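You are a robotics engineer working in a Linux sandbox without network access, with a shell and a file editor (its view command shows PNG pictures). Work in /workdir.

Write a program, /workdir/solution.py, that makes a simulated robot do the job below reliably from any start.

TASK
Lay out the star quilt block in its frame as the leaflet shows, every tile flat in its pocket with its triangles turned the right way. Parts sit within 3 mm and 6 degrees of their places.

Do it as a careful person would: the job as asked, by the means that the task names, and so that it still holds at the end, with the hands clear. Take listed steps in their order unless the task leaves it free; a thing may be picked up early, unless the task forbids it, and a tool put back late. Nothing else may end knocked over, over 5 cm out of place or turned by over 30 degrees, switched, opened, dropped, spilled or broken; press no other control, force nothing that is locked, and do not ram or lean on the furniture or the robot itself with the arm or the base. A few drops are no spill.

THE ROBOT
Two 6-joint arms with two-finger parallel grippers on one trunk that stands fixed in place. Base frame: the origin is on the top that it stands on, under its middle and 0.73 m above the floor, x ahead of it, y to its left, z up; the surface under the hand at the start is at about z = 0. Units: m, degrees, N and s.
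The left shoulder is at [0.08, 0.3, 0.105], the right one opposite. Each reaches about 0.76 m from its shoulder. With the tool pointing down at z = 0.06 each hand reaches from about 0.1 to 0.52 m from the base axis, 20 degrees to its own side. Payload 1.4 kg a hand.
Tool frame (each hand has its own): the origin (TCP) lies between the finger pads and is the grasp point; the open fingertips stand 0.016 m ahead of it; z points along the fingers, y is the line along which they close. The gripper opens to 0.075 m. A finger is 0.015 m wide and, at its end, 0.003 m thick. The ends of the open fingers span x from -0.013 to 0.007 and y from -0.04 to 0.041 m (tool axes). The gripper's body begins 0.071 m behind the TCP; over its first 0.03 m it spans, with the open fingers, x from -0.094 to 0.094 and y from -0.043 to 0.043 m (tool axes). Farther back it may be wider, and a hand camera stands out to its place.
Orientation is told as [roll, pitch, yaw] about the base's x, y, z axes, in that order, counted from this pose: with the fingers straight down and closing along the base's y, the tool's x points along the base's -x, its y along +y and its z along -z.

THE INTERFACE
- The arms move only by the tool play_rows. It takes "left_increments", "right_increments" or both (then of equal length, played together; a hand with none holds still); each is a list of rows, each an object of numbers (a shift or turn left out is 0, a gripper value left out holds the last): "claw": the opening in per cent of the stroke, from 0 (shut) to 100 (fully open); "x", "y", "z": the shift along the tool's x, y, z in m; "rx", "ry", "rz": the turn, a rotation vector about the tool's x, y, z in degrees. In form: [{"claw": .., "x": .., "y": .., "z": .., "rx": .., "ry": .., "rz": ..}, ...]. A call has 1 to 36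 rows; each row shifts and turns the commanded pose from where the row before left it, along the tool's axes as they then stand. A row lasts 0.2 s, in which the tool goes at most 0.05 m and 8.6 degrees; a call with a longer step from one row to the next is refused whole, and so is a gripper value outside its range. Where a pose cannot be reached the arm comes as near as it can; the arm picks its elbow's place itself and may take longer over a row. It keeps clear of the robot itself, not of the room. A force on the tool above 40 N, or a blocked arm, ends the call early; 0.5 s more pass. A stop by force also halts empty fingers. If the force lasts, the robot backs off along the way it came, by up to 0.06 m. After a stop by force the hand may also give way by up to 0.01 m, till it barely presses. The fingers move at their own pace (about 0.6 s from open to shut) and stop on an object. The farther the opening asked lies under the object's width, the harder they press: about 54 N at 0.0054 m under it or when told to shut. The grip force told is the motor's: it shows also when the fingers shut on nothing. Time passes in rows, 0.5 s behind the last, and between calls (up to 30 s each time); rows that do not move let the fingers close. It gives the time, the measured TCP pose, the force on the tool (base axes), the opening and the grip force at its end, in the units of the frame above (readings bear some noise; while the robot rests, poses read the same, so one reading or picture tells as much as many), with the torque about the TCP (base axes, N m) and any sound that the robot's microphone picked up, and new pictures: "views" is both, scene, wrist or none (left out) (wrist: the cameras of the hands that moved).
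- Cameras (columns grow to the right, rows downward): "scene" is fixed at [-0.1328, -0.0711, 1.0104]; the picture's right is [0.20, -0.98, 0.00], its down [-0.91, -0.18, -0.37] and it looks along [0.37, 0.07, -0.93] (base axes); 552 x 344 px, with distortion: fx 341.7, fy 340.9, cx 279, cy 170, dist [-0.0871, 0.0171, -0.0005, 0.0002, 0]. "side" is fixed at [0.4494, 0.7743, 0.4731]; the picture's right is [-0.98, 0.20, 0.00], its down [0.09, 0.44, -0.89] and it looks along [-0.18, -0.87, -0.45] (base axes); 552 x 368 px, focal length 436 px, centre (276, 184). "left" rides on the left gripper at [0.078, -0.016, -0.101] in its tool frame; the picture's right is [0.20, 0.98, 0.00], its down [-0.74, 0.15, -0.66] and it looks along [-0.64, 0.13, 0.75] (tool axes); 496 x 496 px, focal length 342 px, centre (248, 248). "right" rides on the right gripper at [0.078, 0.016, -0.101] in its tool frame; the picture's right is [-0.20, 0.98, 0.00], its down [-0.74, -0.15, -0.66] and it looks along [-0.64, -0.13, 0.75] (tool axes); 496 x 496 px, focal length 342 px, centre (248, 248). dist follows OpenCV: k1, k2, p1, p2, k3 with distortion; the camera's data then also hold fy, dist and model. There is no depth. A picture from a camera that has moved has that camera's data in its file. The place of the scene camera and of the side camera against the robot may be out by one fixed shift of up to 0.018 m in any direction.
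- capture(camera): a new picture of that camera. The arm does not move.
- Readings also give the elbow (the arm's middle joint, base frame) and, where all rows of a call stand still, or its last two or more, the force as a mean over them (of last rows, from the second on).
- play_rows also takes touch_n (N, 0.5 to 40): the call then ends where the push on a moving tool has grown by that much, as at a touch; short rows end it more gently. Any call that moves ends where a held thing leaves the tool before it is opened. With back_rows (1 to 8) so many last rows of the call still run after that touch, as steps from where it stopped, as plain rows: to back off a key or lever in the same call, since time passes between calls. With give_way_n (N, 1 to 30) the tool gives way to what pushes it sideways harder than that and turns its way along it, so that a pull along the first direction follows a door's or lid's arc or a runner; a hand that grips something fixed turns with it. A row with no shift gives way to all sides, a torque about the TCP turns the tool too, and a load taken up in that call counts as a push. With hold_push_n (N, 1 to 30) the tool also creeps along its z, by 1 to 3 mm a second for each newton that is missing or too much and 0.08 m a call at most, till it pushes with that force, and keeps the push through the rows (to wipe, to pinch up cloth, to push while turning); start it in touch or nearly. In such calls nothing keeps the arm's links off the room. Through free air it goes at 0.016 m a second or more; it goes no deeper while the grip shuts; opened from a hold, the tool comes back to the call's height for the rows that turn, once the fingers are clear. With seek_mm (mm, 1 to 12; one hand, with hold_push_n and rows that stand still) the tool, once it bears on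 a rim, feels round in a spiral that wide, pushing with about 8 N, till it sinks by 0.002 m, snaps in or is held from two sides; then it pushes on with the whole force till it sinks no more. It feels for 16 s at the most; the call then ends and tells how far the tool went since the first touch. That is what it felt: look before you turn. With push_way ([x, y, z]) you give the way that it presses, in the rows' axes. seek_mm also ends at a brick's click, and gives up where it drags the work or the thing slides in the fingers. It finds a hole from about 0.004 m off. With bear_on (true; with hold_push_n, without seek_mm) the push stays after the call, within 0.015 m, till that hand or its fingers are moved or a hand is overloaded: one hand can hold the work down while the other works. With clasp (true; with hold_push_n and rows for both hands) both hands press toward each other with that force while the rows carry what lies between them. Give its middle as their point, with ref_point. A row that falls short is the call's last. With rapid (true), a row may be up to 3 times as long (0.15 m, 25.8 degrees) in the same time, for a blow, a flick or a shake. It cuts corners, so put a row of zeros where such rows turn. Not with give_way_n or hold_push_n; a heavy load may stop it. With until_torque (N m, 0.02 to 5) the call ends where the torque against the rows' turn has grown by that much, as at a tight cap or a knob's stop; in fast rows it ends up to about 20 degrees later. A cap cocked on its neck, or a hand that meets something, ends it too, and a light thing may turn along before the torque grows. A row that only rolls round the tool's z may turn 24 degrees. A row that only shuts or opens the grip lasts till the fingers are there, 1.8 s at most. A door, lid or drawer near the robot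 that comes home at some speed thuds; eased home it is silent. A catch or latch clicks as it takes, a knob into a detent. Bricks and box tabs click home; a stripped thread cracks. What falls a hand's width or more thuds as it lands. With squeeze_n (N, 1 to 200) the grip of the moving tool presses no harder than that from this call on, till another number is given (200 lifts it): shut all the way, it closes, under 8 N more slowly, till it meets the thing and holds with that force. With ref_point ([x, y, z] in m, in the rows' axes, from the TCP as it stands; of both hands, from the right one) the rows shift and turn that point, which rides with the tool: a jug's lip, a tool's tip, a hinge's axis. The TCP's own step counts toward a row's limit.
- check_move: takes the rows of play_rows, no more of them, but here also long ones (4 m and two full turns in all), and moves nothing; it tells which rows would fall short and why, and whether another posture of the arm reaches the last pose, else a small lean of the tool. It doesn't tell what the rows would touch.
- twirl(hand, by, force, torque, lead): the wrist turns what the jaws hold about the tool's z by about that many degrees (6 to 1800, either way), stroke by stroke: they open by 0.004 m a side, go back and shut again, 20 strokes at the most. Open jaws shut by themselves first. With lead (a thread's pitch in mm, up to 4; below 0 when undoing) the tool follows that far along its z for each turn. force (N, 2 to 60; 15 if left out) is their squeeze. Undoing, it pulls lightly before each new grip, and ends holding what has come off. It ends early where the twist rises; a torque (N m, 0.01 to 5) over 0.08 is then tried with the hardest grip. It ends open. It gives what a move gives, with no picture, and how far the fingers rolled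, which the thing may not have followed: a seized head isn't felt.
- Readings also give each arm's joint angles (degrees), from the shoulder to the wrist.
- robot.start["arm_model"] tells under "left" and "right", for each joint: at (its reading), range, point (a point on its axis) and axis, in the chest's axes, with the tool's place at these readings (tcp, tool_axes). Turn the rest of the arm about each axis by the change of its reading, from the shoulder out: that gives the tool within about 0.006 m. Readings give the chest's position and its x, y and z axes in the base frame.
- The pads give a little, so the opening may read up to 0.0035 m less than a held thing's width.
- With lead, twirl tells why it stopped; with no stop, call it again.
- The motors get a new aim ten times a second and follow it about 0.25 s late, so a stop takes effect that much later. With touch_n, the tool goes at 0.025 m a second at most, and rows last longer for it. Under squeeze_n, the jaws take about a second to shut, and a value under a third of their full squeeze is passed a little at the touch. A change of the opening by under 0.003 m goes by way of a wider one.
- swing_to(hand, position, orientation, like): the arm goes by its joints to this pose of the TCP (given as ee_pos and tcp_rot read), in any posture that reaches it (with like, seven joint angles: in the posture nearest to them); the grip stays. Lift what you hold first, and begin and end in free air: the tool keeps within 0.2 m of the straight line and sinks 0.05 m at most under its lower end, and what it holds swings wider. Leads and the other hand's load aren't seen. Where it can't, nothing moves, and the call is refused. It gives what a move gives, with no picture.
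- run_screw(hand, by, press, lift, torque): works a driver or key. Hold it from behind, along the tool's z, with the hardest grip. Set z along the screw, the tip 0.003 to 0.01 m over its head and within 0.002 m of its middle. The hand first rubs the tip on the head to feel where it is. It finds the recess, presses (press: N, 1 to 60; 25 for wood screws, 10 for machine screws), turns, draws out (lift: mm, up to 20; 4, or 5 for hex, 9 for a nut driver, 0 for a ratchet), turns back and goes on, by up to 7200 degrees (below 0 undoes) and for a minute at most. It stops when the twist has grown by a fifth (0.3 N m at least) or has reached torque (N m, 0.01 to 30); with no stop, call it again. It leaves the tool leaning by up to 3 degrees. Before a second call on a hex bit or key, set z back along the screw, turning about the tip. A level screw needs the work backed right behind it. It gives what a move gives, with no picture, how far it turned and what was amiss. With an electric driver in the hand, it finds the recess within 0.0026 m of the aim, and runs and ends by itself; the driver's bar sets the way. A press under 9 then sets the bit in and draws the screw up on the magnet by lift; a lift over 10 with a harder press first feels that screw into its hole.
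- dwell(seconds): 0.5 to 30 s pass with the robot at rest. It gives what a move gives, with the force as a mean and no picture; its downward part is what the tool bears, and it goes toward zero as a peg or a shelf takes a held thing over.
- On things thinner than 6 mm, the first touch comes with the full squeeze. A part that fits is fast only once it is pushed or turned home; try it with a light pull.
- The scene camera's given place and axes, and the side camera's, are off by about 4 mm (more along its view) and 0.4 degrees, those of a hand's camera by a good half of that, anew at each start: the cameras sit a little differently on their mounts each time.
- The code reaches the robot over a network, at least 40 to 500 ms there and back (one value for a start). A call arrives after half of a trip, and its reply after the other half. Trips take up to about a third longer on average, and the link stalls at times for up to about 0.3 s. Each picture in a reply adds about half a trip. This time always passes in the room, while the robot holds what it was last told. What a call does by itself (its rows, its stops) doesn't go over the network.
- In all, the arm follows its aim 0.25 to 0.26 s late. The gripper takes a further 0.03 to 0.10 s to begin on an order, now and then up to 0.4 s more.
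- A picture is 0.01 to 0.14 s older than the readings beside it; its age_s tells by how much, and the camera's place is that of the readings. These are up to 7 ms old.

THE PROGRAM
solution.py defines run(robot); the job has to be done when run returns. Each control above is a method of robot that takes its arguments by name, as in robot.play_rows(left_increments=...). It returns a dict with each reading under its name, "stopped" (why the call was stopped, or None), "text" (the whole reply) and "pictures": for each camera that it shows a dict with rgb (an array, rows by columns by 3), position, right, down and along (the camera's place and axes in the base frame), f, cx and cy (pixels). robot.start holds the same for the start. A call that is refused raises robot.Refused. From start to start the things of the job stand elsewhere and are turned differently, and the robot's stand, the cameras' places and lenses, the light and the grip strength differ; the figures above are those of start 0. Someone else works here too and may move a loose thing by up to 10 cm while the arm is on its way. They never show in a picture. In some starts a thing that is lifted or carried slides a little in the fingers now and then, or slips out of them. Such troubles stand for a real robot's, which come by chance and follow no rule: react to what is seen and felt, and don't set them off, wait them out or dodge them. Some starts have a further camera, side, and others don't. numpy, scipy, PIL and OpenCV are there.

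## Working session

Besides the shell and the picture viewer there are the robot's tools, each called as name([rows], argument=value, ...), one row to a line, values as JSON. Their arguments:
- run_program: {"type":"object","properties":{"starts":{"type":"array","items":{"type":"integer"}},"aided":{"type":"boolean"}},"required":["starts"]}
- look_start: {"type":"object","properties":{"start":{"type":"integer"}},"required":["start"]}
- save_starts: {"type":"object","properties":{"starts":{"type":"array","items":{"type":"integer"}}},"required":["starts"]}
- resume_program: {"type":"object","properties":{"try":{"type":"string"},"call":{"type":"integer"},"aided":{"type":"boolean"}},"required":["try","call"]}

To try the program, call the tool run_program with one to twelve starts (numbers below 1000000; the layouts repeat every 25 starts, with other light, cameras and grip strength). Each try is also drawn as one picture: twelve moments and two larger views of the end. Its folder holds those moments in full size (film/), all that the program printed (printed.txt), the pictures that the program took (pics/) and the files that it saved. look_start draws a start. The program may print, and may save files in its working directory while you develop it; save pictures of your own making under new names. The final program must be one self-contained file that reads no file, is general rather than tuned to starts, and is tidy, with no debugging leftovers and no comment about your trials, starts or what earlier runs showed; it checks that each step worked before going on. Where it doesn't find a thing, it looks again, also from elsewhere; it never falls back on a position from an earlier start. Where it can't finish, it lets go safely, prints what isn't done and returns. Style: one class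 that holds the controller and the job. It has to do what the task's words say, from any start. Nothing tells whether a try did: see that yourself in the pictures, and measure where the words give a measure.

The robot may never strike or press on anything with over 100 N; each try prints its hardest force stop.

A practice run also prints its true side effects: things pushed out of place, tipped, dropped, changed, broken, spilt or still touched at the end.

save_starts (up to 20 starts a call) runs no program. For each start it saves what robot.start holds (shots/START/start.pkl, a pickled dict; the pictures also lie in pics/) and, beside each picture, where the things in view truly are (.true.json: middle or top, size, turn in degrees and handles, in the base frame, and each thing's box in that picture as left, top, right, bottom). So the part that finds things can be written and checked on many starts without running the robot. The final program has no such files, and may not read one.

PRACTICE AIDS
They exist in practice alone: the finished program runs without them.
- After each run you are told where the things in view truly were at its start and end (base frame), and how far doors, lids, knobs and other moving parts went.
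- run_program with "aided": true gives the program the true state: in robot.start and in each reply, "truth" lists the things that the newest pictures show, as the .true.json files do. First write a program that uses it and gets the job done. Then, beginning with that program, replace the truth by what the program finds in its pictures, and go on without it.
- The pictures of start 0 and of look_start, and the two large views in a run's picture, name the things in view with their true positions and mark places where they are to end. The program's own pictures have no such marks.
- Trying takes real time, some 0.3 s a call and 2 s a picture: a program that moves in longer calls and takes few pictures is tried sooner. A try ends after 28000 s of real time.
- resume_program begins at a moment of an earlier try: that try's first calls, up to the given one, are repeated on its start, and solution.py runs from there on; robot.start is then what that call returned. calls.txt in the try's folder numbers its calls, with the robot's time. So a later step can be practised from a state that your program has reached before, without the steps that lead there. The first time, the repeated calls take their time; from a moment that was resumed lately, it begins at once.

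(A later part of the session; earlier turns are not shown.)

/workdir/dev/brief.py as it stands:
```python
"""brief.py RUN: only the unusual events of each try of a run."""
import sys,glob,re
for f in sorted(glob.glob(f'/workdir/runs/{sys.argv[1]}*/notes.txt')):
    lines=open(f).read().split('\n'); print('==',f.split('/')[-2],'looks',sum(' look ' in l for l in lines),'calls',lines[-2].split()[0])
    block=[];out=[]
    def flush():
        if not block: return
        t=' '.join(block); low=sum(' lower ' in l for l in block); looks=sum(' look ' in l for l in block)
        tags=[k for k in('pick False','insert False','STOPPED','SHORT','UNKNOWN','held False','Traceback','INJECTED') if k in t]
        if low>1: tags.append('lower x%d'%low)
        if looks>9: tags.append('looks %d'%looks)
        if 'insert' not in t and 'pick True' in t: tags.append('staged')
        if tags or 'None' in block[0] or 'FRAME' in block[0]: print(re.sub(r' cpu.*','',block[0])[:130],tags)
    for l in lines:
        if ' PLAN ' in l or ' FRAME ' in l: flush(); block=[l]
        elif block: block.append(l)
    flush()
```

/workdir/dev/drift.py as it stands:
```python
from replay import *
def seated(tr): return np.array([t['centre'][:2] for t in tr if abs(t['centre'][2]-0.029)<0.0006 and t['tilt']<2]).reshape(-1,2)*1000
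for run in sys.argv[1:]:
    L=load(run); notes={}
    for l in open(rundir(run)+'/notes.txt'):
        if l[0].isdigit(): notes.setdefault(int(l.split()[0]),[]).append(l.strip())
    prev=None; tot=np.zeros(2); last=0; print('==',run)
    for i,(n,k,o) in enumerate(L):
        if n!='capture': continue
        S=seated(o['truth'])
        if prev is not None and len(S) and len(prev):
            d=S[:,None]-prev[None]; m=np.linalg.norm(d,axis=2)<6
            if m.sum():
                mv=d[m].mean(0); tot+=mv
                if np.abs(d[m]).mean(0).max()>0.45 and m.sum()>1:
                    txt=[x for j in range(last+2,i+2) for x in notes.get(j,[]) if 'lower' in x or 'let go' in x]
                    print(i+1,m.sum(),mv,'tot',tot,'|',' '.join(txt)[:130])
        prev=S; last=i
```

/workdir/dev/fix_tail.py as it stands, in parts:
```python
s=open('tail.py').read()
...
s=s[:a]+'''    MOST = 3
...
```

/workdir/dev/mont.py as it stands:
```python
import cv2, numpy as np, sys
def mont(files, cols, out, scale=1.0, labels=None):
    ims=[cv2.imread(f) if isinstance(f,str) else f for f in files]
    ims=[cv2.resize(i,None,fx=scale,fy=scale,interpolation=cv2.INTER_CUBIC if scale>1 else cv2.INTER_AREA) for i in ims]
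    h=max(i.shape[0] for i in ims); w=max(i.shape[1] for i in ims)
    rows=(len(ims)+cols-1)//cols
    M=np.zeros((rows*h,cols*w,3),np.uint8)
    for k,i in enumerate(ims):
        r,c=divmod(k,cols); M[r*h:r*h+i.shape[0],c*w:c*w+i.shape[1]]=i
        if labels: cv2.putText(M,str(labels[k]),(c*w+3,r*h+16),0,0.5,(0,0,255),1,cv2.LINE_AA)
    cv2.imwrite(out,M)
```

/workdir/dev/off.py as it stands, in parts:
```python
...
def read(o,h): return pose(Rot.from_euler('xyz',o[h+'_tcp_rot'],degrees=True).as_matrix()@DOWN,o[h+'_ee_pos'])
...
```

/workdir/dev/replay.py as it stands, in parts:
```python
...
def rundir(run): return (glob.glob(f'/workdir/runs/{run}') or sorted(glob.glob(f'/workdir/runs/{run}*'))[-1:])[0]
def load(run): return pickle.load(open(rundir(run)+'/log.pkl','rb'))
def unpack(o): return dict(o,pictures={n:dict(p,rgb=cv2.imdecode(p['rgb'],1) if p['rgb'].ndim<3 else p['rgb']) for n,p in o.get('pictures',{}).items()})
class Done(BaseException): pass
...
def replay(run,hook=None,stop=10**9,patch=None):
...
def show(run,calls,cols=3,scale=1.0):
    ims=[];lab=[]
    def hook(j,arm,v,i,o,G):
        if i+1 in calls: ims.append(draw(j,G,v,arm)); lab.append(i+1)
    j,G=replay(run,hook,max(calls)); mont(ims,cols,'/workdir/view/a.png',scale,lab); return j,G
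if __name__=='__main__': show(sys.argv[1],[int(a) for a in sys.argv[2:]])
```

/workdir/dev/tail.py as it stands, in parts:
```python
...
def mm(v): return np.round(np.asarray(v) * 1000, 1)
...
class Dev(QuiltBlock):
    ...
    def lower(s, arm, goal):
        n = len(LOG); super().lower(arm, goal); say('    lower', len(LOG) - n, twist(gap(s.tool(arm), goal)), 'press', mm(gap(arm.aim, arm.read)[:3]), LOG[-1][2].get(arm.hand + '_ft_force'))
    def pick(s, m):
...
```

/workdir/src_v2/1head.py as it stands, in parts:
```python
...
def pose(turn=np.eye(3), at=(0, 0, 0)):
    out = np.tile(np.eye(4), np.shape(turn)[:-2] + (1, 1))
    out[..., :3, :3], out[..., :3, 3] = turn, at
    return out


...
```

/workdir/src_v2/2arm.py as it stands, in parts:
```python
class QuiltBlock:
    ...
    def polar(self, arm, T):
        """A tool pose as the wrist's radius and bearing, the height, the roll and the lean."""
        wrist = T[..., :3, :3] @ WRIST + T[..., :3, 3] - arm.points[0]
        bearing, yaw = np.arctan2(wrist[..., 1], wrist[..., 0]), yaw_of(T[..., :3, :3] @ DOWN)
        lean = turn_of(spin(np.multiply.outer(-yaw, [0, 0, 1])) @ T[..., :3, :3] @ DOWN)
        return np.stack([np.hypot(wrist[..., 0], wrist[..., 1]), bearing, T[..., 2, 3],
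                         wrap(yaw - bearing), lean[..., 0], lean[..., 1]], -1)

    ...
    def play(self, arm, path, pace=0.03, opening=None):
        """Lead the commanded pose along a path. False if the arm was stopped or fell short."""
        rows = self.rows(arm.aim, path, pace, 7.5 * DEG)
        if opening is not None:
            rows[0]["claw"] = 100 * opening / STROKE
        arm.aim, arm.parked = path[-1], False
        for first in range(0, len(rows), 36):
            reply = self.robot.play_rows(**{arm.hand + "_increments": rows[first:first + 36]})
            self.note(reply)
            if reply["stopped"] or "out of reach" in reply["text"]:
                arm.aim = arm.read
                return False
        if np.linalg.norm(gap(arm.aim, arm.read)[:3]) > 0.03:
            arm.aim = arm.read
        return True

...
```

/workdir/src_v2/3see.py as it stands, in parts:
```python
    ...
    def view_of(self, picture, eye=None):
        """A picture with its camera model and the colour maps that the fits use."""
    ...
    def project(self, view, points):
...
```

```bash
cd /workdir/dev && cat > t50.py <<'E'
from replay import *
import sys
run=sys.argv[1]; R=[]
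def patch(H,G):
    gap=G['gap']
    def rec(s,arm,kind):
        L=G['LOG']; o=[l[2] for l in L if l[0]=='play_rows'][-1]
        R.append((kind,len(L),arm.hand,s.polar(arm,arm.read)[0],*gap(arm.aim,arm.read),*o[arm.hand+'_ft_force'],bool(arm.held),sum('SHORT' in n for n in G['NOTES'])))
    for name in ('travel','settle','lower'):
        def mk(name):
            base=getattr(G['Dev'],name)
            def f(s,arm,*a,**k):
                r=base(s,arm,*a,**k); rec(s,arm,name); return r
            return f
        setattr(H,name,mk(name))
replay(run,patch=patch)
pickle.dump(R,open(f'/tmp/lag_{run}.pkl','wb'))
E
time (for s in 50 51 53 56 57 58 59 60 61 55; do echo 018_start$s; done | OMP_NUM_THREADS=1 xargs -P2 -n1 python t50.py)
cat > t51.py <<'E'
import pickle,glob,numpy as np
np.set_printoptions(suppress=True,precision=1,linewidth=170)
for f in sorted(glob.glob('/tmp/lag_*')):
    R=pickle.load(open(f,'rb')); print(f[9:-4],end=' ')
    for kind in ('travel','settle','lower'):
        A=np.array([r[3:] for r in R if r[0]==kind and r[-1]==0],float)
        print(kind,np.percentile(A[:,3]*1000,[0,10,50,90,100]),'F',np.percentile(A[:,9],[0,50,100]),end=' | ')
    print()
R=[r for f in sorted(glob.glob('/tmp/lag_*')) for r in pickle.load(open(f,'rb')) if r[-1]==0]
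for kind in ('travel','settle','lower'):
    A=np.array([r[3:] for r in R if r[0]==kind],float)
    for lo,hi in ((0,.2),(.2,.28),(.28,.36),(.36,.44),(.44,.6)):
        m=(A[:,0]>lo)&(A[:,0]<=hi)
        if m.sum(): print(kind,lo,m.sum(),np.percentile(A[m,3]*1000,[0,10,50,90,100]),'F',np.percentile(A[m,9],[0,10,50,90,100]),'corr',np.corrcoef(A[m,3],A[m,9])[0,1].round(2))
E
python t51.py
```

```text
The star block is laid out.
The star block is laid out.
The star block is laid out.
The star block is laid out.
The star block is laid out.
The star block is laid out.
The star block is laid out.
The star block is laid out.
The star block is laid out.
The star block is laid out.
018_start50 travel [-1.9 -1.   0.2  4.   5.4] F [-4.7  0.3  3.1] | settle [-2.8 -1.5  2.1  5.   7.2] F [-2.6  0.5  3.6] | lower [2.7 3.  5.  6.2 8.2] F [1.  2.4 5.1] | 
018_start51 travel [-4.1 -2.7 -1.   1.9  3.2] F [-4.2 -0.5  2.8] | settle [-5.4 -1.8  1.   3.8  5.4] F [-3.1  0.6  3.7] | lower [-1.   0.6  2.9  6.6 10.9] F [0.9 3.2 5.6] | 
018_start53 travel [-2.7 -2.1 -0.2  1.8  2.5] F [-5.  -0.1  2.5] | settle [-4.1 -2.   0.3  2.9  4.4] F [-3.1  0.6  2.3] | lower [-2.  -0.2  2.8  5.8  6.3] F [-0.9  3.1  4.2] | 
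018_start55 travel [-1.8  0.   1.4  4.7  7.2] F [-4.1 -0.6  3.1] | settle [-0.5  1.   3.8  5.8  7.6] F [-3.2  0.4  2.5] | lower [ 3.4  4.5  5.7 10.3 10.8] F [-0.4  3.5  5.5] | 
018_start56 travel [-3.  -1.9 -0.3  1.8  3.3] F [-4.3 -1.   3.3] | settle [-4.5 -1.2  1.1  3.1  5.8] F [-2.8  0.6  2.9] | lower [0.  0.9 3.1 6.  6.7] F [0.2 2.7 6.9] | 
018_start57 travel [-2.8 -1.3  0.6  2.7  3.9] F [-4.  -0.6  3.5] | settle [-5.2 -1.9  1.4  4.3  5.5] F [-3.   0.3  3.4] | lower [-2.1  2.3  4.2 10.5 10.8] F [1.  3.1 9.4] | 
018_start58 travel [-4.1 -1.7  0.5  2.5  3.5] F [-4.7 -0.8  2.6] | settle [-7.8 -1.7  1.7  4.   5.9] F [-3.6  0.5  2.8] | lower [-4.5  1.6  4.3 10.6 11.1] F [0.4 3.  4.9] | 
018_start59 travel [-2.9 -1.9  0.   1.3  3.1] F [-4.   0.1  2.5] | settle [-4.6 -2.   1.3  3.   3.8] F [-2.7  0.6  2.8] | lower [-1.8  1.8  2.8  4.1  5.3] F [-0.1  2.   3. ] | 
018_start60 travel [-2.7 -1.   0.5  4.8  6.8] F [-4.1 -0.6  3.3] | settle [-3.2 -0.9  1.7  5.8  8.8] F [-3.4  0.5  3.4] | lower [1.9 2.6 5.8 8.1 9.1] F [0.2 3.1 6.7] | 
018_start61 travel [-3.2 -2.  -0.3  1.9  3.8] F [-4.7 -0.9  2.8] | settle [-3.3 -0.8  1.3  3.6  4.8] F [-3.5  0.9  3.1] | lower [0.  0.8 3.  5.7 8.4] F [-0.5  3.   5.9] | 
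travel 0 9 [-1.  -0.5  1.1  2.4  3. ] F [-2.3  0.1  1.2  2.1  2.5] corr 0.67
travel 0.2 140 [-3.8 -1.8  0.   2.1  4.5] F [-4.2 -2.5  0.4  1.6  2.8] corr 0.05
travel 0.28 163 [-4.1 -1.7  0.3  3.1  7.2] F [-3.9 -2.6 -0.4  2.   3.3] corr -0.07
travel 0.36 150 [-4.1 -1.9  0.3  3.1  6.4] F [-4.2 -3.4 -1.6  1.6  3.5] corr -0.23
travel 0.44 44 [-3.4 -1.7  1.4  4.2  6.8] F [-5.  -4.5 -2.9  2.1  2.7] corr 0.09
settle 0 13 [-0.6  0.   1.7  3.4  3.5] F [-0.7 -0.4  0.9  2.   2.6] corr 0.14
settle 0.2 174 [-3.4 -1.1  1.1  3.5  6.2] F [-3.6 -1.2  0.7  2.   3.7] corr 0.33
settle 0.28 220 [-2.9 -1.3  1.9  4.3  7.2] F [-3.1 -1.1  0.5  1.7  3.4] corr 0.25
settle 0.36 212 [-4.5 -1.4  1.6  4.8  7.6] F [-3.1 -1.4  0.3  1.6  3.4] corr 0.33
settle 0.44 86 [-7.8 -4.3  1.2  4.9  8.8] F [-3.5 -1.6  0.4  1.9  3. ] corr 0.17
lower 0.2 39 [ 0.   0.9  3.4  6.4 10.8] F [-0.4  0.9  2.8  5.5  9.4] corr 0.64
lower 0.28 47 [ 0.   2.3  4.1  6.8 10.8] F [-0.5  1.4  3.2  4.7  5.5] corr 0.62
lower 0.36 49 [-0.   2.3  5.   8.3 11.1] F [-0.9  1.2  2.6  4.7  7.7] corr 0.59
lower 0.44 22 [-4.5 -1.9  3.3 10.4 10.9] F [-0.1  0.7  2.4  4.1  5.9] corr 0.47
real	3m39.616s
user	6m8.628s
sys	0m8.256s
```

```bash
cd /workdir/dev && python brief.py 018 | cut -c1-170 | awk '/018_start56/{p=1} p' | grep -v "rough  grasp.*\['pick False'\]" ; python drift.py 018_start52 018_start61 018_start55 | cut -c1-200
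```

```text
== 018_start56 looks 126 calls 546
26 FRAME (308.8 -146.0 0.0 y3.0 t0.0) fix [ 5.6  6.8 -0. ] [4, 8, 4] []
168 PLAN gold right (294.7 22.1 20.6 y-19.6 t0.0)   grasp 0 (0, 0, 0) -> (2, 3) ['insert False', 'INJECTED']
197 PLAN gold right (236.0 -385.0 20.7 y5.4 t0.0)  wary grasp 0 (0, 0, 0) -> (3, 1) ['pick False']
475 PLAN green left (453.3 105.3 17.4 y1.2 t19.1)   grasp 1 (15, 0.011, 0) -> (220.4 14.6 21.0 y93.0 t0.0) ['pick False']
478 PLAN green left (453.3 105.3 17.4 y1.2 t19.1)   grasp 1 (15, 0.011, 0) -> (220.4 14.6 21.0 y93.0 t0.0) ['staged']
498 PLAN green right (219.1 11.0 20.1 y-88.0 t0.0)   grasp 2 (-10, 0, 0) -> (0, 0) ['looks 12']
== 018_start57 looks 147 calls 668
26 FRAME (294.5 -205.8 0.0 y-1.2 t0.0) fix [-12.6 -14.9  -0. ] [4, 8, 4] []
135 PLAN gold right (297.9 -36.5 20.6 y90.7 t0.0)   grasp 3 (0, 0, 0) -> (1, 3) ['insert False']
166 PLAN gold right (319.3 -284.2 29.6 y-1.3 t5.7)  wary grasp 1 ('STRAY', array([10.,  0.,  0.])) ->  ['staged']
219 PLAN gold right (287.7 -452.2 22.0 y-1.5 t0.0)   grasp 0 (0, 0, 0) -> (2, 3) ['insert False', 'INJECTED']
240 PLAN gold right (294.6 -383.1 20.6 y31.5 t0.0)  wary grasp 0 (0, 0, 0) -> (2, 3) ['lower x2']
275 PLAN gold right (94.6 -461.4 22.0 y121.7 t0.0)   grasp 2 (0, 0, 0) -> (1, 0) ['pick False']
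358 PLAN gold right (216.1 -35.2 20.8 y86.0 t0.0)   grasp 0 (0, 0, 0) -> (1, 3) ['insert False', 'INJECTED']
374 PLAN gold right (267.4 -97.3 34.7 y63.1 t0.0)  wary grasp 0 ('STRAY', array([0., 0., 0.])) ->  ['staged']
420 PLAN gold right (124.2 2.0 19.0 y141.7 t0.0) rough  grasp 3 (0, 0, 0) -> (2, 0) ['insert False', 'INJECTED']
439 PLAN gold right (227.0 -66.9 26.9 y162.0 t21.5)  wary grasp 3 (-20, 0, 0) -> (0, 1) ['lower x3', 'looks 10']
613 PLAN green left (386.1 50.6 19.0 y-62.5 t0.1) rough  grasp 1 (-10, 0, 0) -> (3, 0) ['looks 13']
== 018_start58 looks 152 calls 706
26 FRAME (316.7 97.3 0.0 y-0.7 t0.0) fix [11.6 -4.2 -0. ] [4, 8, 4] []
26 PLAN blue right (335.5 -207.0 19.0 y-45.0 t0.0) rough  grasp 0 (-10, 0, 0) -> (2, 2) ['insert False', 'INJECTED']
46 PLAN blue right (331.8 -36.5 39.4 y43.6 t7.5)  wary grasp 0 ('STRAY', array([-10.,   0.,   0.])) ->  ['staged']
93 PLAN blue right (314.6 -148.8 17.5 y-46.2 t0.0)   grasp 0 (-10, 0, 0) -> (2, 2) ['lower x3', 'looks 10']
198 PLAN gold right (316.5 -74.4 24.6 y-179.5 t0.0)   grasp 3 (0, 0, 0) -> (3, 2) ['insert False', 'INJECTED']
218 PLAN blue left (292.0 -9.6 35.9 y-136.5 t0.0)  wary grasp 1 ('STRAY', array([-10.,   0.,   0.])) ->  ['staged']
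241 PLAN blue left (289.5 69.2 31.3 y88.2 t3.8)  wary grasp 3 ('STRAY', array([-10.,   0.,   0.])) ->  ['pick False']
270 PLAN blue left (291.2 123.7 30.1 y-0.3 t6.1)  wary grasp 0 ('STRAY', array([0., 0., 0.])) ->  ['pick False']
311 PLAN gold right (235.4 -146.7 23.6 y2.9 t0.0)   grasp 0 (0, 0, 0) -> (2, 3) ['insert False', 'INJECTED']
463 PLAN gold right (203.7 -275.4 13.7 y65.4 t10.7)   grasp 3 (0, 0, 0) -> (3, 2) ['insert False', 'INJECTED']
521 PLAN gold right (463.8 -178.2 11.4 y-129.7 t12.7)   grasp 0 (25, 0.009, 20) -> (234.7 -66.7 21.0 y-90.7 t0.0) ['pick False']
524 PLAN gold right (464.1 -177.0 9.7 y-129.3 t13.5)   grasp 0 (15, 0.009, 20) -> (143.8 -140.6 10.0 y-0.7 t0.0) ['staged']
656 PLAN green right (395.4 -74.6 18.8 y-3.9 t0.0)   grasp 0 (-10, 0, 0) -> (0, 3) ['looks 12']
== 018_start59 looks 140 calls 630
26 FRAME (300.1 -96.7 0.0 y1.2 t0.0) fix [-3.9  1.5 -0. ] [4, 8, 4] []
26 PLAN blue right (218.8 -265.7 19.0 y175.9 t0.1) rough  grasp 2 (0, 0, 0) -> (1, 1) ['insert False', 'INJECTED']
302 PLAN gold right (217.9 71.8 18.9 y84.5 t0.0) rough  grasp 1 (0, 0, 0) -> (3, 2) ['insert False', 'INJECTED']
319 PLAN gold right (219.8 -119.6 33.1 y-85.9 t9.9)  wary grasp 2 ('STRAY', array([10.,  0.,  0.])) ->  ['staged']
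386 PLAN gold right (447.1 -375.3 17.0 y138.0 t14.7)   grasp 1 (20, 0, 0) -> (1, 3) ['insert False', 'SHORT', 'held False', 'INJECTED']
416 PLAN gold right (308.2 -262.1 30.3 y46.1 t2.4)  wary grasp 0 (0, 0, 0) -> (1, 3) ['pick False']
496 PLAN green right (385.9 -264.4 20.7 y82.9 t0.0)   grasp 3 (-10, 0, 0) -> (0, 3) ['insert False', 'INJECTED']
515 PLAN green right (377.3 -196.1 36.0 y-0.7 t4.8)  wary grasp 0 ('STRAY', array([-10.,   0.,   0.])) ->  ['staged']
565 PLAN green left (435.3 160.7 15.9 y-18.6 t17.3)   grasp 1 (15, 0.011, 0) -> (216.7 66.5 21.0 y91.2 t0.0) ['staged']
585 PLAN green right (217.9 65.3 20.1 y90.0 t0.0)   grasp 3 (0, 0, 0) -> (3, 3) ['looks 12']
== 018_start60 looks 137 calls 608
26 FRAME (305.1 -104.7 0.0 y-0.9 t0.0) fix [ 4.  -5.7 -0. ] [4, 7, 4] []
271 PLAN gold right (152.9 101.3 18.7 y-86.7 t15.6)   grasp 2 (-10, 0, 0) -> (0, 2) ['insert False', 'INJECTED']
289 PLAN blue right (323.3 -81.9 30.7 y-92.4 t4.8)  wary grasp 2 ('STRAY', array([0., 0., 0.])) ->  ['pick False']
292 PLAN gold right (129.4 8.1 19.0 y-148.1 t0.0) rough wary grasp 3 (-10, 0, 0) -> (0, 1) ['insert False', 'lower x2']
334 PLAN blue right (330.4 -36.7 39.0 y-147.3 t0.0)  wary grasp 1 ('STRAY', array([0., 0., 0.])) ->  ['staged']
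560 PLAN green right (213.0 174.3 19.3 y-11.7 t0.0)   grasp 1 (-20, 0, 0) -> (0, 3) ['looks 12']
== 018_start61 looks 116 calls 487
26 FRAME (305.7 -109.2 0.0 y-0.5 t0.0) fix [14.5 -3.9  0. ] [4, 7, 4] []
163 PLAN gold right (138.7 7.2 19.0 y-32.6 t0.1) rough  grasp 1 (0, 0, 0) -> (1, 3) ['insert False', 'INJECTED']
207 PLAN gold right (194.5 -336.0 20.7 y167.4 t0.0)   grasp 2 (0, 0, 0) -> (1, 0) ['pick False']
212 PLAN gold left (304.8 206.1 18.9 y-174.1 t0.1) rough  grasp 1 (0, 0, 0) -> (2, 0) ['insert False', 'INJECTED']
254 PLAN gold right (402.4 -394.9 19.0 y-114.3 t0.1) rough wary grasp 0 (0, 0, 0) -> (3, 1) ['pick False']
308 PLAN gold right (125.3 134.9 19.0 y108.6 t0.1) rough  grasp 3 (-10, 0, 0) -> (0, 1) ['pick False', 'SHORT']
335 PLAN gold right (194.5 -336.0 20.7 y167.4 t0.0)   grasp 2 (-10, 0, 0) -> (1, 0) ['pick False']
441 PLAN green right (266.7 133.3 16.3 y91.4 t0.0)   grasp 0 (-10, 0, 0) -> (0, 3) ['looks 12']
== 018_start52
86 2 [0.5 0. ] tot [0.5 0. ] | 86  let go (26.2 -25.4 29.0 y-179.8 t0.0) seated known
259 5 [0.8 0. ] tot [1.55 0.  ] | 259  let go (25.5 -79.1 29.0 y-0.1 t0.0) seated known
374 8 [0.25 0.  ] tot [1.51 0.  ] | 374  let go (-26.9 -78.7 29.0 y90.0 t0.0) seated known
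664 12 [0.67 0.  ] tot [2.8 0. ] | 664  let go (-79.5 79.2 29.0 y-0.0 t0.0) seated known
== 018_start61
136 4 [0.75 0.  ] tot [0.75 0.  ] | 136  let go (-26.5 25.9 29.0 y0.2 t0.0) seated known
308 10 [ 0.9 -0.2] tot [ 1.65 -0.2 ] | 308  let go (-26.9 -79.0 29.0 y90.0 t0.0) seated known
== 018_start55
1081 12 [ 0.92 -0.08] tot [ 1.21 -0.3 ] | 1081  let go (-79.4 78.3 29.0 y0.1 t0.0) seated known
```

```bash
cd /workdir/dev && cat > t52.py <<'E'
from replay import *
import sys
def seated(tr): return np.array([t['centre'][:2] for t in tr if abs(t['centre'][2]-0.029)<0.0006 and t['tilt']<2]).reshape(-1,2)*1000
for run,calls in (('018_start52',(86,259,664)),('018_start61',(136,308)),('018_start55',(1081,))):
    L=load(run); notes=open(rundir(run)+'/notes.txt').read().split('\n')
    for c in calls:
        print('==',run,c,[l[:110] for l in notes if 'PLAN' in l and int(l.split()[0])<c][-1])
        print([l for l in notes if 'lower' in l and c-8<int(l.split()[0])<c])
        for i in range(c-8,c):
            n,k,o=L[i]
            if n!='play_rows': print(i+1,n); continue
            h=list(k)[0].split('_')[0]; rows=k[h+'_increments']
            print(i+1,h,len(rows),np.round([sum(r.get(a,0) for r in rows)*1000 for a in 'xyz'],1),[round(r['claw']) for r in rows if 'claw' in r],np.array(o[h+'_ee_pos'])*1000,o[h+'_tcp_rot'],o[h+'_ft_force'],o[h+'_width'])
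E
python t52.py
```

```text
== 018_start52 86 59 PLAN blue right (293.1 -377.5 22.8 y-178.4 t0.0)   grasp 3 (0, 0, 0) -> (1, 2) cpu 0.0
['81     lower 2 [ 0.2 -0.7 -0.4  0.1 -0.3 -0.3] press [ 0.3 -0.3  4.9] [0.7, -1.2, 3.7]']
79 capture
80 right 4 [ 0.8 -0.2 11.2] [] [ 325.4 -124.8   44.3] [1.1, -2.7, 90.9] [0.3, -1.0, 1.0] 0.043
81 right 2 [ 0.3 -0.1  3.8] [] [ 325.7 -124.8   41.9] [1.2, -2.7, 90.9] [0.7, -1.2, 3.7] 0.043
82 capture
83 right 4 [0 0 0] [51, 55, 60, 64] [ 326.2 -124.4   40.6] [0.9, -2.8, 91.0] [0.1, -0.5, 1.0] 0.0479
84 right 5 [ -1.2   0.6 -25.6] [] [ 326.4 -124.9   60.6] [1.5, -2.5, 90.9] [3.2, 3.9, -1.1] 0.0483
85 right 2 [ -1.    0.5 -21.4] [100] [ 327.  -125.6   82.2] [1.3, -2.6, 90.8] [4.0, 4.3, 0.0] 0.0749
86 capture
== 018_start52 259 236 PLAN gold right (176.2 -419.6 22.3 y23.1 t0.0)   grasp 3 (0, 0, 0) -> (1, 3) cpu 0.1
['254     lower 1 [-0.4  0.1 -0.1  0.4 -0.1 -0.4] press [ 0.9 -0.9  3.6] [0.0, 0.6, 2.9]']
252 right 2 [-1.2  0.3 15.5] [] [ 328.1 -178.5   56.9] [0.6, 3.0, -88.7] [0.1, 0.5, 1.1] 0.043
253 capture
254 right 5 [-0.8 -0.1 14.1] [] [ 328.5 -178.5   43.9] [0.7, 3.0, -88.7] [0.0, 0.6, 2.9] 0.043
255 capture
256 right 4 [0 0 0] [51, 55, 60, 64] [ 327.  -177.6   43.7] [0.6, 3.0, -88.6] [0.2, -0.7, 1.3] 0.0479
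257 right 5 [  1.5   0.3 -25.4] [] [ 327.5 -178.7   64.2] [0.3, 3.0, -88.6] [-0.7, 0.4, -2.8] 0.0479
258 right 2 [  1.2   0.2 -20.1] [100] [ 327.9 -178.7   84.1] [0.5, 3.1, -88.5] [0.1, -0.8, -2.5] 0.0749
259 capture
== 018_start52 664 635 PLAN green left (235.0 211.4 22.8 y-89.0 t0.0)   grasp 1 (0, 0, 0) -> (3, 0) cpu 0.1
['659     lower 2 [-0.4  0.8 -0.4  0.6  0.5 -0.5] press [-1.5  0.4  2.2] [-1.4, 2.0, -0.2]']
657 capture
658 left 5 [ 0.1  0.7 12.2] [] [231.1  -5.9  52.1] [-5.1, 1.2, -89.0] [-1.6, -0.9, 2.4] 0.043
659 left 2 [0.3 0.3 4.1] [] [231.1  -6.2  49.3] [-4.9, 1.1, -89.0] [-1.4, 2.0, -0.2] 0.043
660 capture
661 left 4 [0 0 0] [51, 55, 60, 64] [230.2  -5.8  48.4] [-5.0, 1.1, -88.9] [-0.8, -0.4, 0.5] 0.0479
662 left 4 [  0.2  -1.9 -23.2] [] [230.5  -5.7  66.6] [-5.1, 1.4, -89.0] [-0.3, 0.0, -1.7] 0.0479
663 left 2 [  0.2  -1.8 -21.6] [100] [230.6  -6.5  88.6] [-5.0, 1.3, -89.1] [-0.3, 0.1, -2.3] 0.0749
664 capture
== 018_start61 136 111 PLAN blue left (380.2 57.6 20.2 y87.0 t0.0)   grasp 3 (-10, 0, 0) -> (2, 1) cpu 0.0
['131     lower 3 [-0.1  0.3 -0.2 -0.3 -0.   0.2] press [1.8 0.3 8.4] [3.5, -5.0, 5.9]']
129 left 5 [ 1.5 -0.2 13.9] [] [282.2 -72.1  46.1] [0.6, -8.0, -94.4] [1.6, -2.2, 3.7] 0.043
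130 left 1 [ 0.4 -0.2  2. ] [] [282.1 -72.1  45.9] [0.6, -8.0, -94.4] [3.2, -3.6, 5.4] 0.043
131 left 1 [ 0.4 -0.1  1.8] [] [282.1 -72.2  45.8] [0.6, -8.0, -94.4] [3.5, -5.0, 5.9] 0.043
132 capture
133 left 4 [0 0 0] [51, 55, 60, 64] [280.8 -72.2  44.8] [0.6, -8.3, -94.4] [1.1, -0.7, 3.9] 0.0485
134 left 5 [ -4.    0.1 -29.1] [] [280.8 -72.5  66.1] [0.5, -8.2, -94.4] [-1.2, 0.1, -0.3] 0.0485
135 left 2 [ -2.5   0.1 -18.3] [100] [280.7 -71.8  82.4] [0.3, -8.1, -94.4] [-4.4, 6.4, -2.9] 0.075
136 capture
== 018_start61 308 283 PLAN gold right (300.5 60.6 19.5 y89.4 t0.0)   grasp 0 (-10, 0, 0) -> (2, 3) cpu 0.1
['303     lower 2 [-0.   0.6  0.5  0.4  0.2  0.2] press [-1.1 -0.1  5.4] [-0.8, -0.2, 4.8]']
301 capture
302 right 4 [ 2.2  0.9 11.5] [] [ 276.6 -169.6   48.5] [-3.4, -12.4, 93.0] [-0.7, -0.3, 1.6] 0.043
303 right 1 [-0.  -0.1  1.7] [] [ 277.  -169.4   47.3] [-3.4, -12.3, 93.0] [-0.8, -0.2, 4.8] 0.043
304 capture
305 right 4 [0 0 0] [51, 55, 60, 64] [ 274.9 -169.6   46. ] [-2.7, -12.1, 93.1] [-0.8, -0.2, 1.4] 0.0483
306 right 5 [ -5.5  -1.5 -25.5] [] [ 277.3 -169.1   66.6] [-2.9, -12.3, 93.1] [1.1, 0.7, -1.7] 0.0483
307 right 2 [ -4.2  -1.1 -19.6] [100] [ 277.3 -168.5   86.9] [-2.9, -12.1, 93.2] [0.4, -0.6, -1.5] 0.075
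308 capture
== 018_start55 1081 1058 PLAN green right (244.9 -499.1 22.6 y-0.8 t0.0)   grasp 0 (-10, 0, 0) -> (3, 0) cpu 0.1
['1076     lower 2 [-0.2  0.2 -0.4  0.   0.7 -0.3] press [4.1 1.1 6.4] [0.0, 0.4, 4.9]']
1074 capture
1075 right 4 [ 2.1  0.2 10.3] [] [ 221.1 -119.2   48.8] [0.1, -12.3, 90.8] [-0.7, 0.2, 4.7] 0.0429
1076 right 2 [0.8 0.1 5.1] [] [ 220.9 -118.8   45. ] [0.1, -12.3, 90.8] [0.0, 0.4, 4.9] 0.0429
1077 capture
1078 right 4 [0 0 0] [51, 55, 60, 64] [ 220.8 -119.    45.8] [0.1, -12.3, 90.8] [-0.4, 0.7, 0.9] 0.0482
1079 right 5 [ -6.1   0.2 -28.6] [] [ 219.8 -118.6   66.3] [0.4, -12.0, 90.9] [0.8, -0.1, -1.9] 0.0482
1080 right 2 [ -3.6   0.1 -16.9] [100] [ 221.  -118.9   83. ] [0.7, -12.0, 90.5] [0.3, 0.4, -1.3] 0.0749
1081 capture
```

```bash
cd /workdir/dev && cat > t53.py <<'E'
from replay import *
import sys,re
from scipy.spatial.transform import Rotation as Rot
FY=pickle.load(open('fy.pkl','rb'))
def seated(tr): return np.array([t['centre'][:2] for t in tr if abs(t['centre'][2]-0.029)<0.0006 and t['tilt']<2]).reshape(-1,2)*1000
rows=[]
for d in sorted(glob.glob('/workdir/runs/%s*/'%sys.argv[1])):
    run=d.split('/')[-2]; L=load(run); notes=open(d+'notes.txt').read().split('\n'); have=set()
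    if not rows: print(L[30][2]['truth'][:1] if L[30][2].get('truth') else [o['truth'][0] for n,k,o in L if n=='capture'][0])
    for l in notes:
        m=re.match(r'(\d+)  let go \((\S+) (\S+) .*seated',l)
        if not m: continue
        c=int(m[1]); p=(round((float(m[2])+78.75)/52.5),round((float(m[3])+78.75)/52.5))
        i=max(j for j in range(c-7,c) if L[j][0]=='play_rows' and sum('claw' in r for r in list(L[j][1].values())[0])==4)
        h=list(L[i][1])[0].split('_')[0]; P=lambda j:np.array(L[j][2][h+'_ee_pos'])*1000
        a,b=seated(L[i-1][2]['truth']),seated(L[c-1][2]['truth'])
        dd=b[:,None]-a[None]; mm=np.linalg.norm(dd,axis=2)<6
        yaw=L[i][2][h+'_tcp_rot'][2]; ax=0 if abs(abs(yaw)-90)<45 else 1
        e=np.eye(2,dtype=int)[ax]; nb=[tuple(np.array(p)+s*e) in have for s in (-1,1)]; have.add(p)
        j0=max(j for j in range(i) if L[j][0]=='play_rows')
        if mm.sum()>2: rows.append((ax,*nb,(P(i)-P(j0))[ax],(P(i+1)-P(i))[ax],*dd[mm].mean(0),mm.sum(),L[j0][2][h+'_ft_force'][2],(P(i)-P(j0))[2],h=='left',L[i][2][h+'_width']*1000,*p))
A=np.array(rows,float); pickle.dump(A,open('/tmp/rel.pkl','wb'))
for ax in (0,1):
  for nm in (0,1):
    for npl in (0,1):
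        m=(A[:,0]==ax)&(A[:,1]==nm)&(A[:,2]==npl)
        if m.sum(): print('axis',ax,'nb-',nm,'nb+',npl,'n',m.sum(),'open move',A[m,3].mean().round(2),A[m,3].std().round(2),'lift move',A[m,4].mean().round(2),A[m,4].std().round(2),'creep',A[m,5:7].mean(0),A[m,5:7].std(0))
print(A[np.abs(A[:,5:7]).max(1)>0.35])
E
python t53.py 018
```

```text
[{'name': 'blue pinwheel tile', 'centre': [0.146, -0.163, 0.016], 'size': [0.044, 0.044, 0.02], 'yaw': -140.0, 'tilt': 12, 'foot_top_z': [0.0, 0.032]}]
axis 0 nb- 0 nb+ 0 n 30 open move -0.32 0.79 lift move -0.18 0.84 creep [ 0.07 -0.  ] [0.22 0.07]
axis 0 nb- 0 nb+ 1 n 29 open move -0.75 0.67 lift move 0.34 0.86 creep [ 0.29 -0.03] [0.33 0.1 ]
axis 0 nb- 1 nb+ 0 n 25 open move 0.46 0.69 lift move -0.56 0.68 creep [-0.17 -0.  ] [0.26 0.05]
axis 1 nb- 0 nb+ 0 n 27 open move -0.07 0.55 lift move -0.05 0.62 creep [-0.01 -0.  ] [0.03 0.05]
axis 1 nb- 0 nb+ 1 n 23 open move -0.54 0.71 lift move -0.07 0.94 creep [-0.    0.17] [0.06 0.16]
axis 1 nb- 1 nb+ 0 n 30 open move 0.55 0.73 lift move -0.59 0.8 creep [ 0.02 -0.12] [0.08 0.2 ]
[[ 0.    0.    1.   -0.4  -0.7   0.8  -0.1  10.    4.2  -2.5   0.   47.9   1.    0.  ]
 [ 1.    0.    1.   -0.6   1.1  -0.18  0.36 11.    2.4  -2.2   1.   48.3   0.    1.  ]
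 [ 0.    1.    0.    0.   -0.2  -0.67  0.11  9.    1.9  -0.9   0.   48.3   2.    3.  ]
 [ 1.    0.    1.   -1.2   0.5  -0.07  0.36 14.    4.8   0.6   0.   48.3   0.    0.  ]
 [ 0.    0.    0.   -1.5   0.5   0.8   0.    5.    2.9  -0.2   0.   47.9   2.    0.  ]
 [ 0.    0.    1.   -0.9   0.3   0.67  0.   12.   -0.2  -0.9   1.   47.9   0.    3.  ]
 [ 1.    0.    1.   -0.5   0.6  -0.1   0.4  10.    3.2  -2.6   0.   48.4   0.    1.  ]
 [ 0.    1.    0.   -0.3  -0.2  -0.5  -0.06 16.    7.5  -0.3   1.   48.3   3.    3.  ]
 [ 0.    0.    1.   -0.3  -0.7   0.38  0.12  8.    1.4  -0.3   0.   47.9   1.    0.  ]
 [ 0.    0.    1.   -0.1  -1.    0.92 -0.08 12.    4.9   0.8   0.   48.2   0.    3.  ]
 [ 0.    1.    0.   -0.3  -0.6  -1.    0.    4.    2.8  -2.    0.   47.9   2.    1.  ]
 [ 1.    0.    1.   -0.7   0.2   0.07  0.43 14.    6.9  -1.7   0.   48.2   3.    0.  ]
 [ 1.    1.    0.    0.7  -1.1  -0.07 -0.43 14.    0.6  -1.3   1.   48.2   0.    3.  ]
 [ 0.    0.    1.   -1.5   1.3   0.83 -0.08 12.    4.5  -0.8   0.   48.2   1.    3.  ]
 [ 0.    1.    0.    2.   -0.8  -0.5   0.    4.    2.1   0.6   0.   48.5   2.    1.  ]
 [ 0.    0.    1.   -0.3  -0.5   0.5   0.    4.    2.1  -2.1   1.   48.1   1.    2.  ]
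 [ 1.    1.    0.    1.5  -0.6   0.   -0.44  9.    3.   -1.3   0.   48.    3.    2.  ]
 [ 0.    0.    1.   -0.7   1.3   1.2  -0.4  10.    2.5  -0.3   0.   47.9   0.    1.  ]
 [ 1.    0.    1.    0.1  -2.4   0.    0.5   4.    4.7  -1.6   0.   47.8   2.    1.  ]
 [ 1.    1.    0.    0.2   0.1   0.   -0.38  8.    4.7  -1.8   0.   48.1   2.    3.  ]
 [ 1.    1.    0.    1.1  -0.4  -0.1  -0.5  10.    1.4  -0.7   1.   48.6   0.    2.  ]
 [ 0.    0.    1.   -1.3   0.    0.75  0.    4.    5.9  -1.    1.   48.5   1.    2.  ]
 [ 0.    0.    0.   -2.1   2.4   0.9  -0.2  10.    4.8  -1.3   0.   48.3   1.    0.  ]]
```

```bash
cd /workdir/dev && cat exp_open.py; ls ../runs | tr '\n' ' '; cat ../runs/01[234]*/printed.txt | cut -c1-250; sed -n 300,308p ../runs/018_start61/calls.txt | cut -c1-200
```

```text
import numpy as np
def run(robot):
    H = HAND
    def show(tag, o):
        print(tag, np.round(np.array(o[H+'_ee_pos'])*1000,1), o[H+'_tcp_rot'], o[H+'_width'], o[H+'_finger_force'], o['clock'])
    show('start', robot.start)
    for rows in PLAN:
        show(str(rows), robot.play_rows(**{H+'_increments': [{'claw': 100*w/0.075} for w in rows]}))
003_start13 004_start13 005_start0 005_start1 005_start15 005_start2 005_start23 005_start3 006_start13 007_start13 008_start13 009_start13 010_start0 010_start1 010_start15 010_start3 011_start27 011_start29 011_start30 011_start31 011_start32 011_start33 011_start34 011_start42 011_start45 011_start47 011_start48 011_start49 012_start33 013_start33 014_start33 015_start10 015_start11 015_start12 015_start14 015_start16 015_start18 015_start19 015_start21 016_start50 016_start51 016_start52 016_start53 016_start54 016_start55 016_start56 016_start57 016_start58 016_start59 016_start60 016_start61 017_start57 018_start50 018_start51 018_start52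 018_start53 018_start54 018_start55 018_start56 018_start57 018_start58 018_start59 018_start60 018_start61 start [279.8 134.2  44.5] [2.6, 2.2, -0.3] 0.0429 56.7 156.0
[0.047] [279.3 135.3  43.9] [3.0, 2.4, -0.4] 0.047 0.1 157.5
start [279.9 134.3  44.6] [2.6, 2.2, -0.3] 0.0429 57.0 156.0
[0.034] [279.9 134.3  44.6] [2.6, 2.2, -0.3] 0.0429 56.9 157.3
[0.038] [279.7 134.1  44.7] [2.7, 2.2, -0.4] 0.0431 35.5 158.9
[0.0415] [279.9 134.2  44.6] [2.6, 2.2, -0.4] 0.0435 13.5 160.0
[0.045] [280.  134.4  43.7] [2.6, 2.4, -0.3] 0.045 0.2 161.3
[0.0485] [279.6 134.4  43. ] [2.7, 2.3, -0.3] 0.048 0.1 163.0
start [279.9 134.3  44.6] [2.6, 2.2, -0.3] 0.0429 57.0 156.0
[0.038, 0.0415, 0.045, 0.0482] [279.3 134.4  43.5] [2.7, 2.4, -0.2] 0.0483 0.0 158.3
300 425.4 s capture
301 427.4 s play_rows
302 428.4 s play_rows
303 428.7 s capture
304 431.4 s play_rows
305 433.3 s play_rows
306 434.5 s play_rows
307 434.8 s capture
308 435.5 s check_move
```

```bash
cd /workdir && cp dev/exp_open.py solution.py && cat >> solution.py <<'E'
HAND='right'
PLAN=[[0.038],[0.0415],[0.045],[0.0482],[0.0514],[0.0546]]
E
```

```text
(no output)
```

resume_program(try="018_start61", call=303, aided=true)

```text
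start 61: the program ran to its end; ended at 437 s after 6 calls; force stops 0; side effects: star frame is still touched; picture: runs/019_start61/film.png
truly, at the start (base frame, m): blue pinwheel tile middle [0.222, -0.268, 0.021], turned -5.0 degrees; blue pinwheel tile middle [0.302, -0.342, 0.021], turned -180.0 degrees; blue pinwheel tile middle [0.279, -0.421, 0.021], turned -28.0 degrees; blue pinwheel tile middle [0.382, 0.068, 0.021], turned -91.0 degrees; gold point tile middle [0.123, 0.145, 0.01], turned -74.0 degrees; gold point tile middle [0.398, -0.384, 0.021], turned 65.0 degrees; gold point tile middle [0.136, 0.015, 0.01], turned 149.0 degrees; gold point tile middle [0.302, -0.268, 0.021], turned 2.0 degrees; gold point tile middle [0.25, -0.494, 0.01], turned 78.0 degrees; gold point tile middle [0.211, -0.331, 0.021], turned -11.0 degrees; gold point tile middle [0.302, 0.216, 0.021], turned 4.0 degrees; gold point tile middle [0.302, 0.068, 0.021], turned -89.0 degrees; green square tile middle [0.365, 0.155, 0.021], turned -92.0 degrees; green square tile middle [0.367, -0.281, 0.021], turned 175.0 degrees; green square tile middle [0.271, 0.14, 0.021], turned 4.0 degrees; green square tile middle [0.225, 0.237, 0.021], turned 124.0 degrees
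truly, at the end (base frame, m): blue pinwheel tile middle [0.331, -0.074, 0.029], turned 90.0 degrees; blue pinwheel tile middle [0.33, -0.126, 0.029], turned 0.0 degrees; blue pinwheel tile middle [0.278, -0.127, 0.029], turned -90.0 degrees; blue pinwheel tile middle [0.278, -0.074, 0.029], turned -180.0 degrees; gold point tile middle [0.123, 0.145, 0.01], turned -74.0 degrees; gold point tile middle [0.224, -0.074, 0.029], turned -180.0 degrees; gold point tile middle [0.331, -0.18, 0.029], turned -180.0 degrees; gold point tile middle [0.383, -0.127, 0.029], turned 0.0 degrees; gold point tile middle [0.225, -0.127, 0.029], turned 90.0 degrees; gold point tile middle [0.211, -0.331, 0.021], turned -10.0 degrees; gold point tile middle [0.278, -0.021, 0.029], turned 0.0 degrees; gold point tile middle [0.277, -0.18, 0.029], turned -90.0 degrees; green square tile middle [0.365, 0.155, 0.021], turned -92.0 degrees; green square tile middle [0.367, -0.281, 0.021], turned 175.0 degrees; green square tile middle [0.271, 0.14, 0.021], turned 4.0 degrees; green square tile middle [0.225, 0.237, 0.021], turned 124.0 degrees
start [ 277.  -169.3   47.4] [-3.4, -12.4, 93.0] 0.043 49.8 428.7
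[0.038] [ 276.9 -169.    47.4] [-3.4, -12.4, 93.0] 0.0432 30.4 429.8
[0.0415] [ 277.  -169.2   47.4] [-3.4, -12.4, 92.9] 0.0435 12.0 430.9
[0.045] [ 276.8 -169.5   45.8] [-3.3, -12.0, 92.9] 0.0445 0.0 432.4
[0.0482] [ 276.5 -169.6   45.8] [-3.2, -12.0, 92.8] 0.0485 0.0 433.9
[0.0514] [ 276.5 -169.6   45.9] [-3.2, -12.0, 92.8] 0.0513 0.1 435.4
[0.0546] [ 276.5 -170.    45.9] [-3.1, -12.0, 92.9] 0.0544 0.1 436.5
```

```bash
cd /workdir/dev && cat > t54.py <<'E'
from replay import *
ims=[];lab=[]
for run,miss in (('018_start52',(0.246,-0.514,0.02)),('018_start60',None),('018_start61',None)):
    L=load(run); pics=[L[0][2]['pictures']['scene']]+[unpack(o)['pictures']['scene'] for n,k,o in L[:130] if n=='capture' and k['camera']=='scene']
    j,G=replay(run,stop=26)
    for p in pics[:2]:
        v=j.view_of(p); v.eye=j.scene_fix@v.eye
        im=np.ascontiguousarray(p['rgb'][...,::-1])
        for t in j.tiles:
            cv2.circle(im,tuple(j.project(v,t.pose[:3,3]+[0,0,.01]).round().astype(int)),12,(255,0,255),1)
        ims.append(im); lab.append(run)
mont(ims,2,'/workdir/view/a.png',1.4,lab)
E
python t54.py
```

```text
(no output)
```

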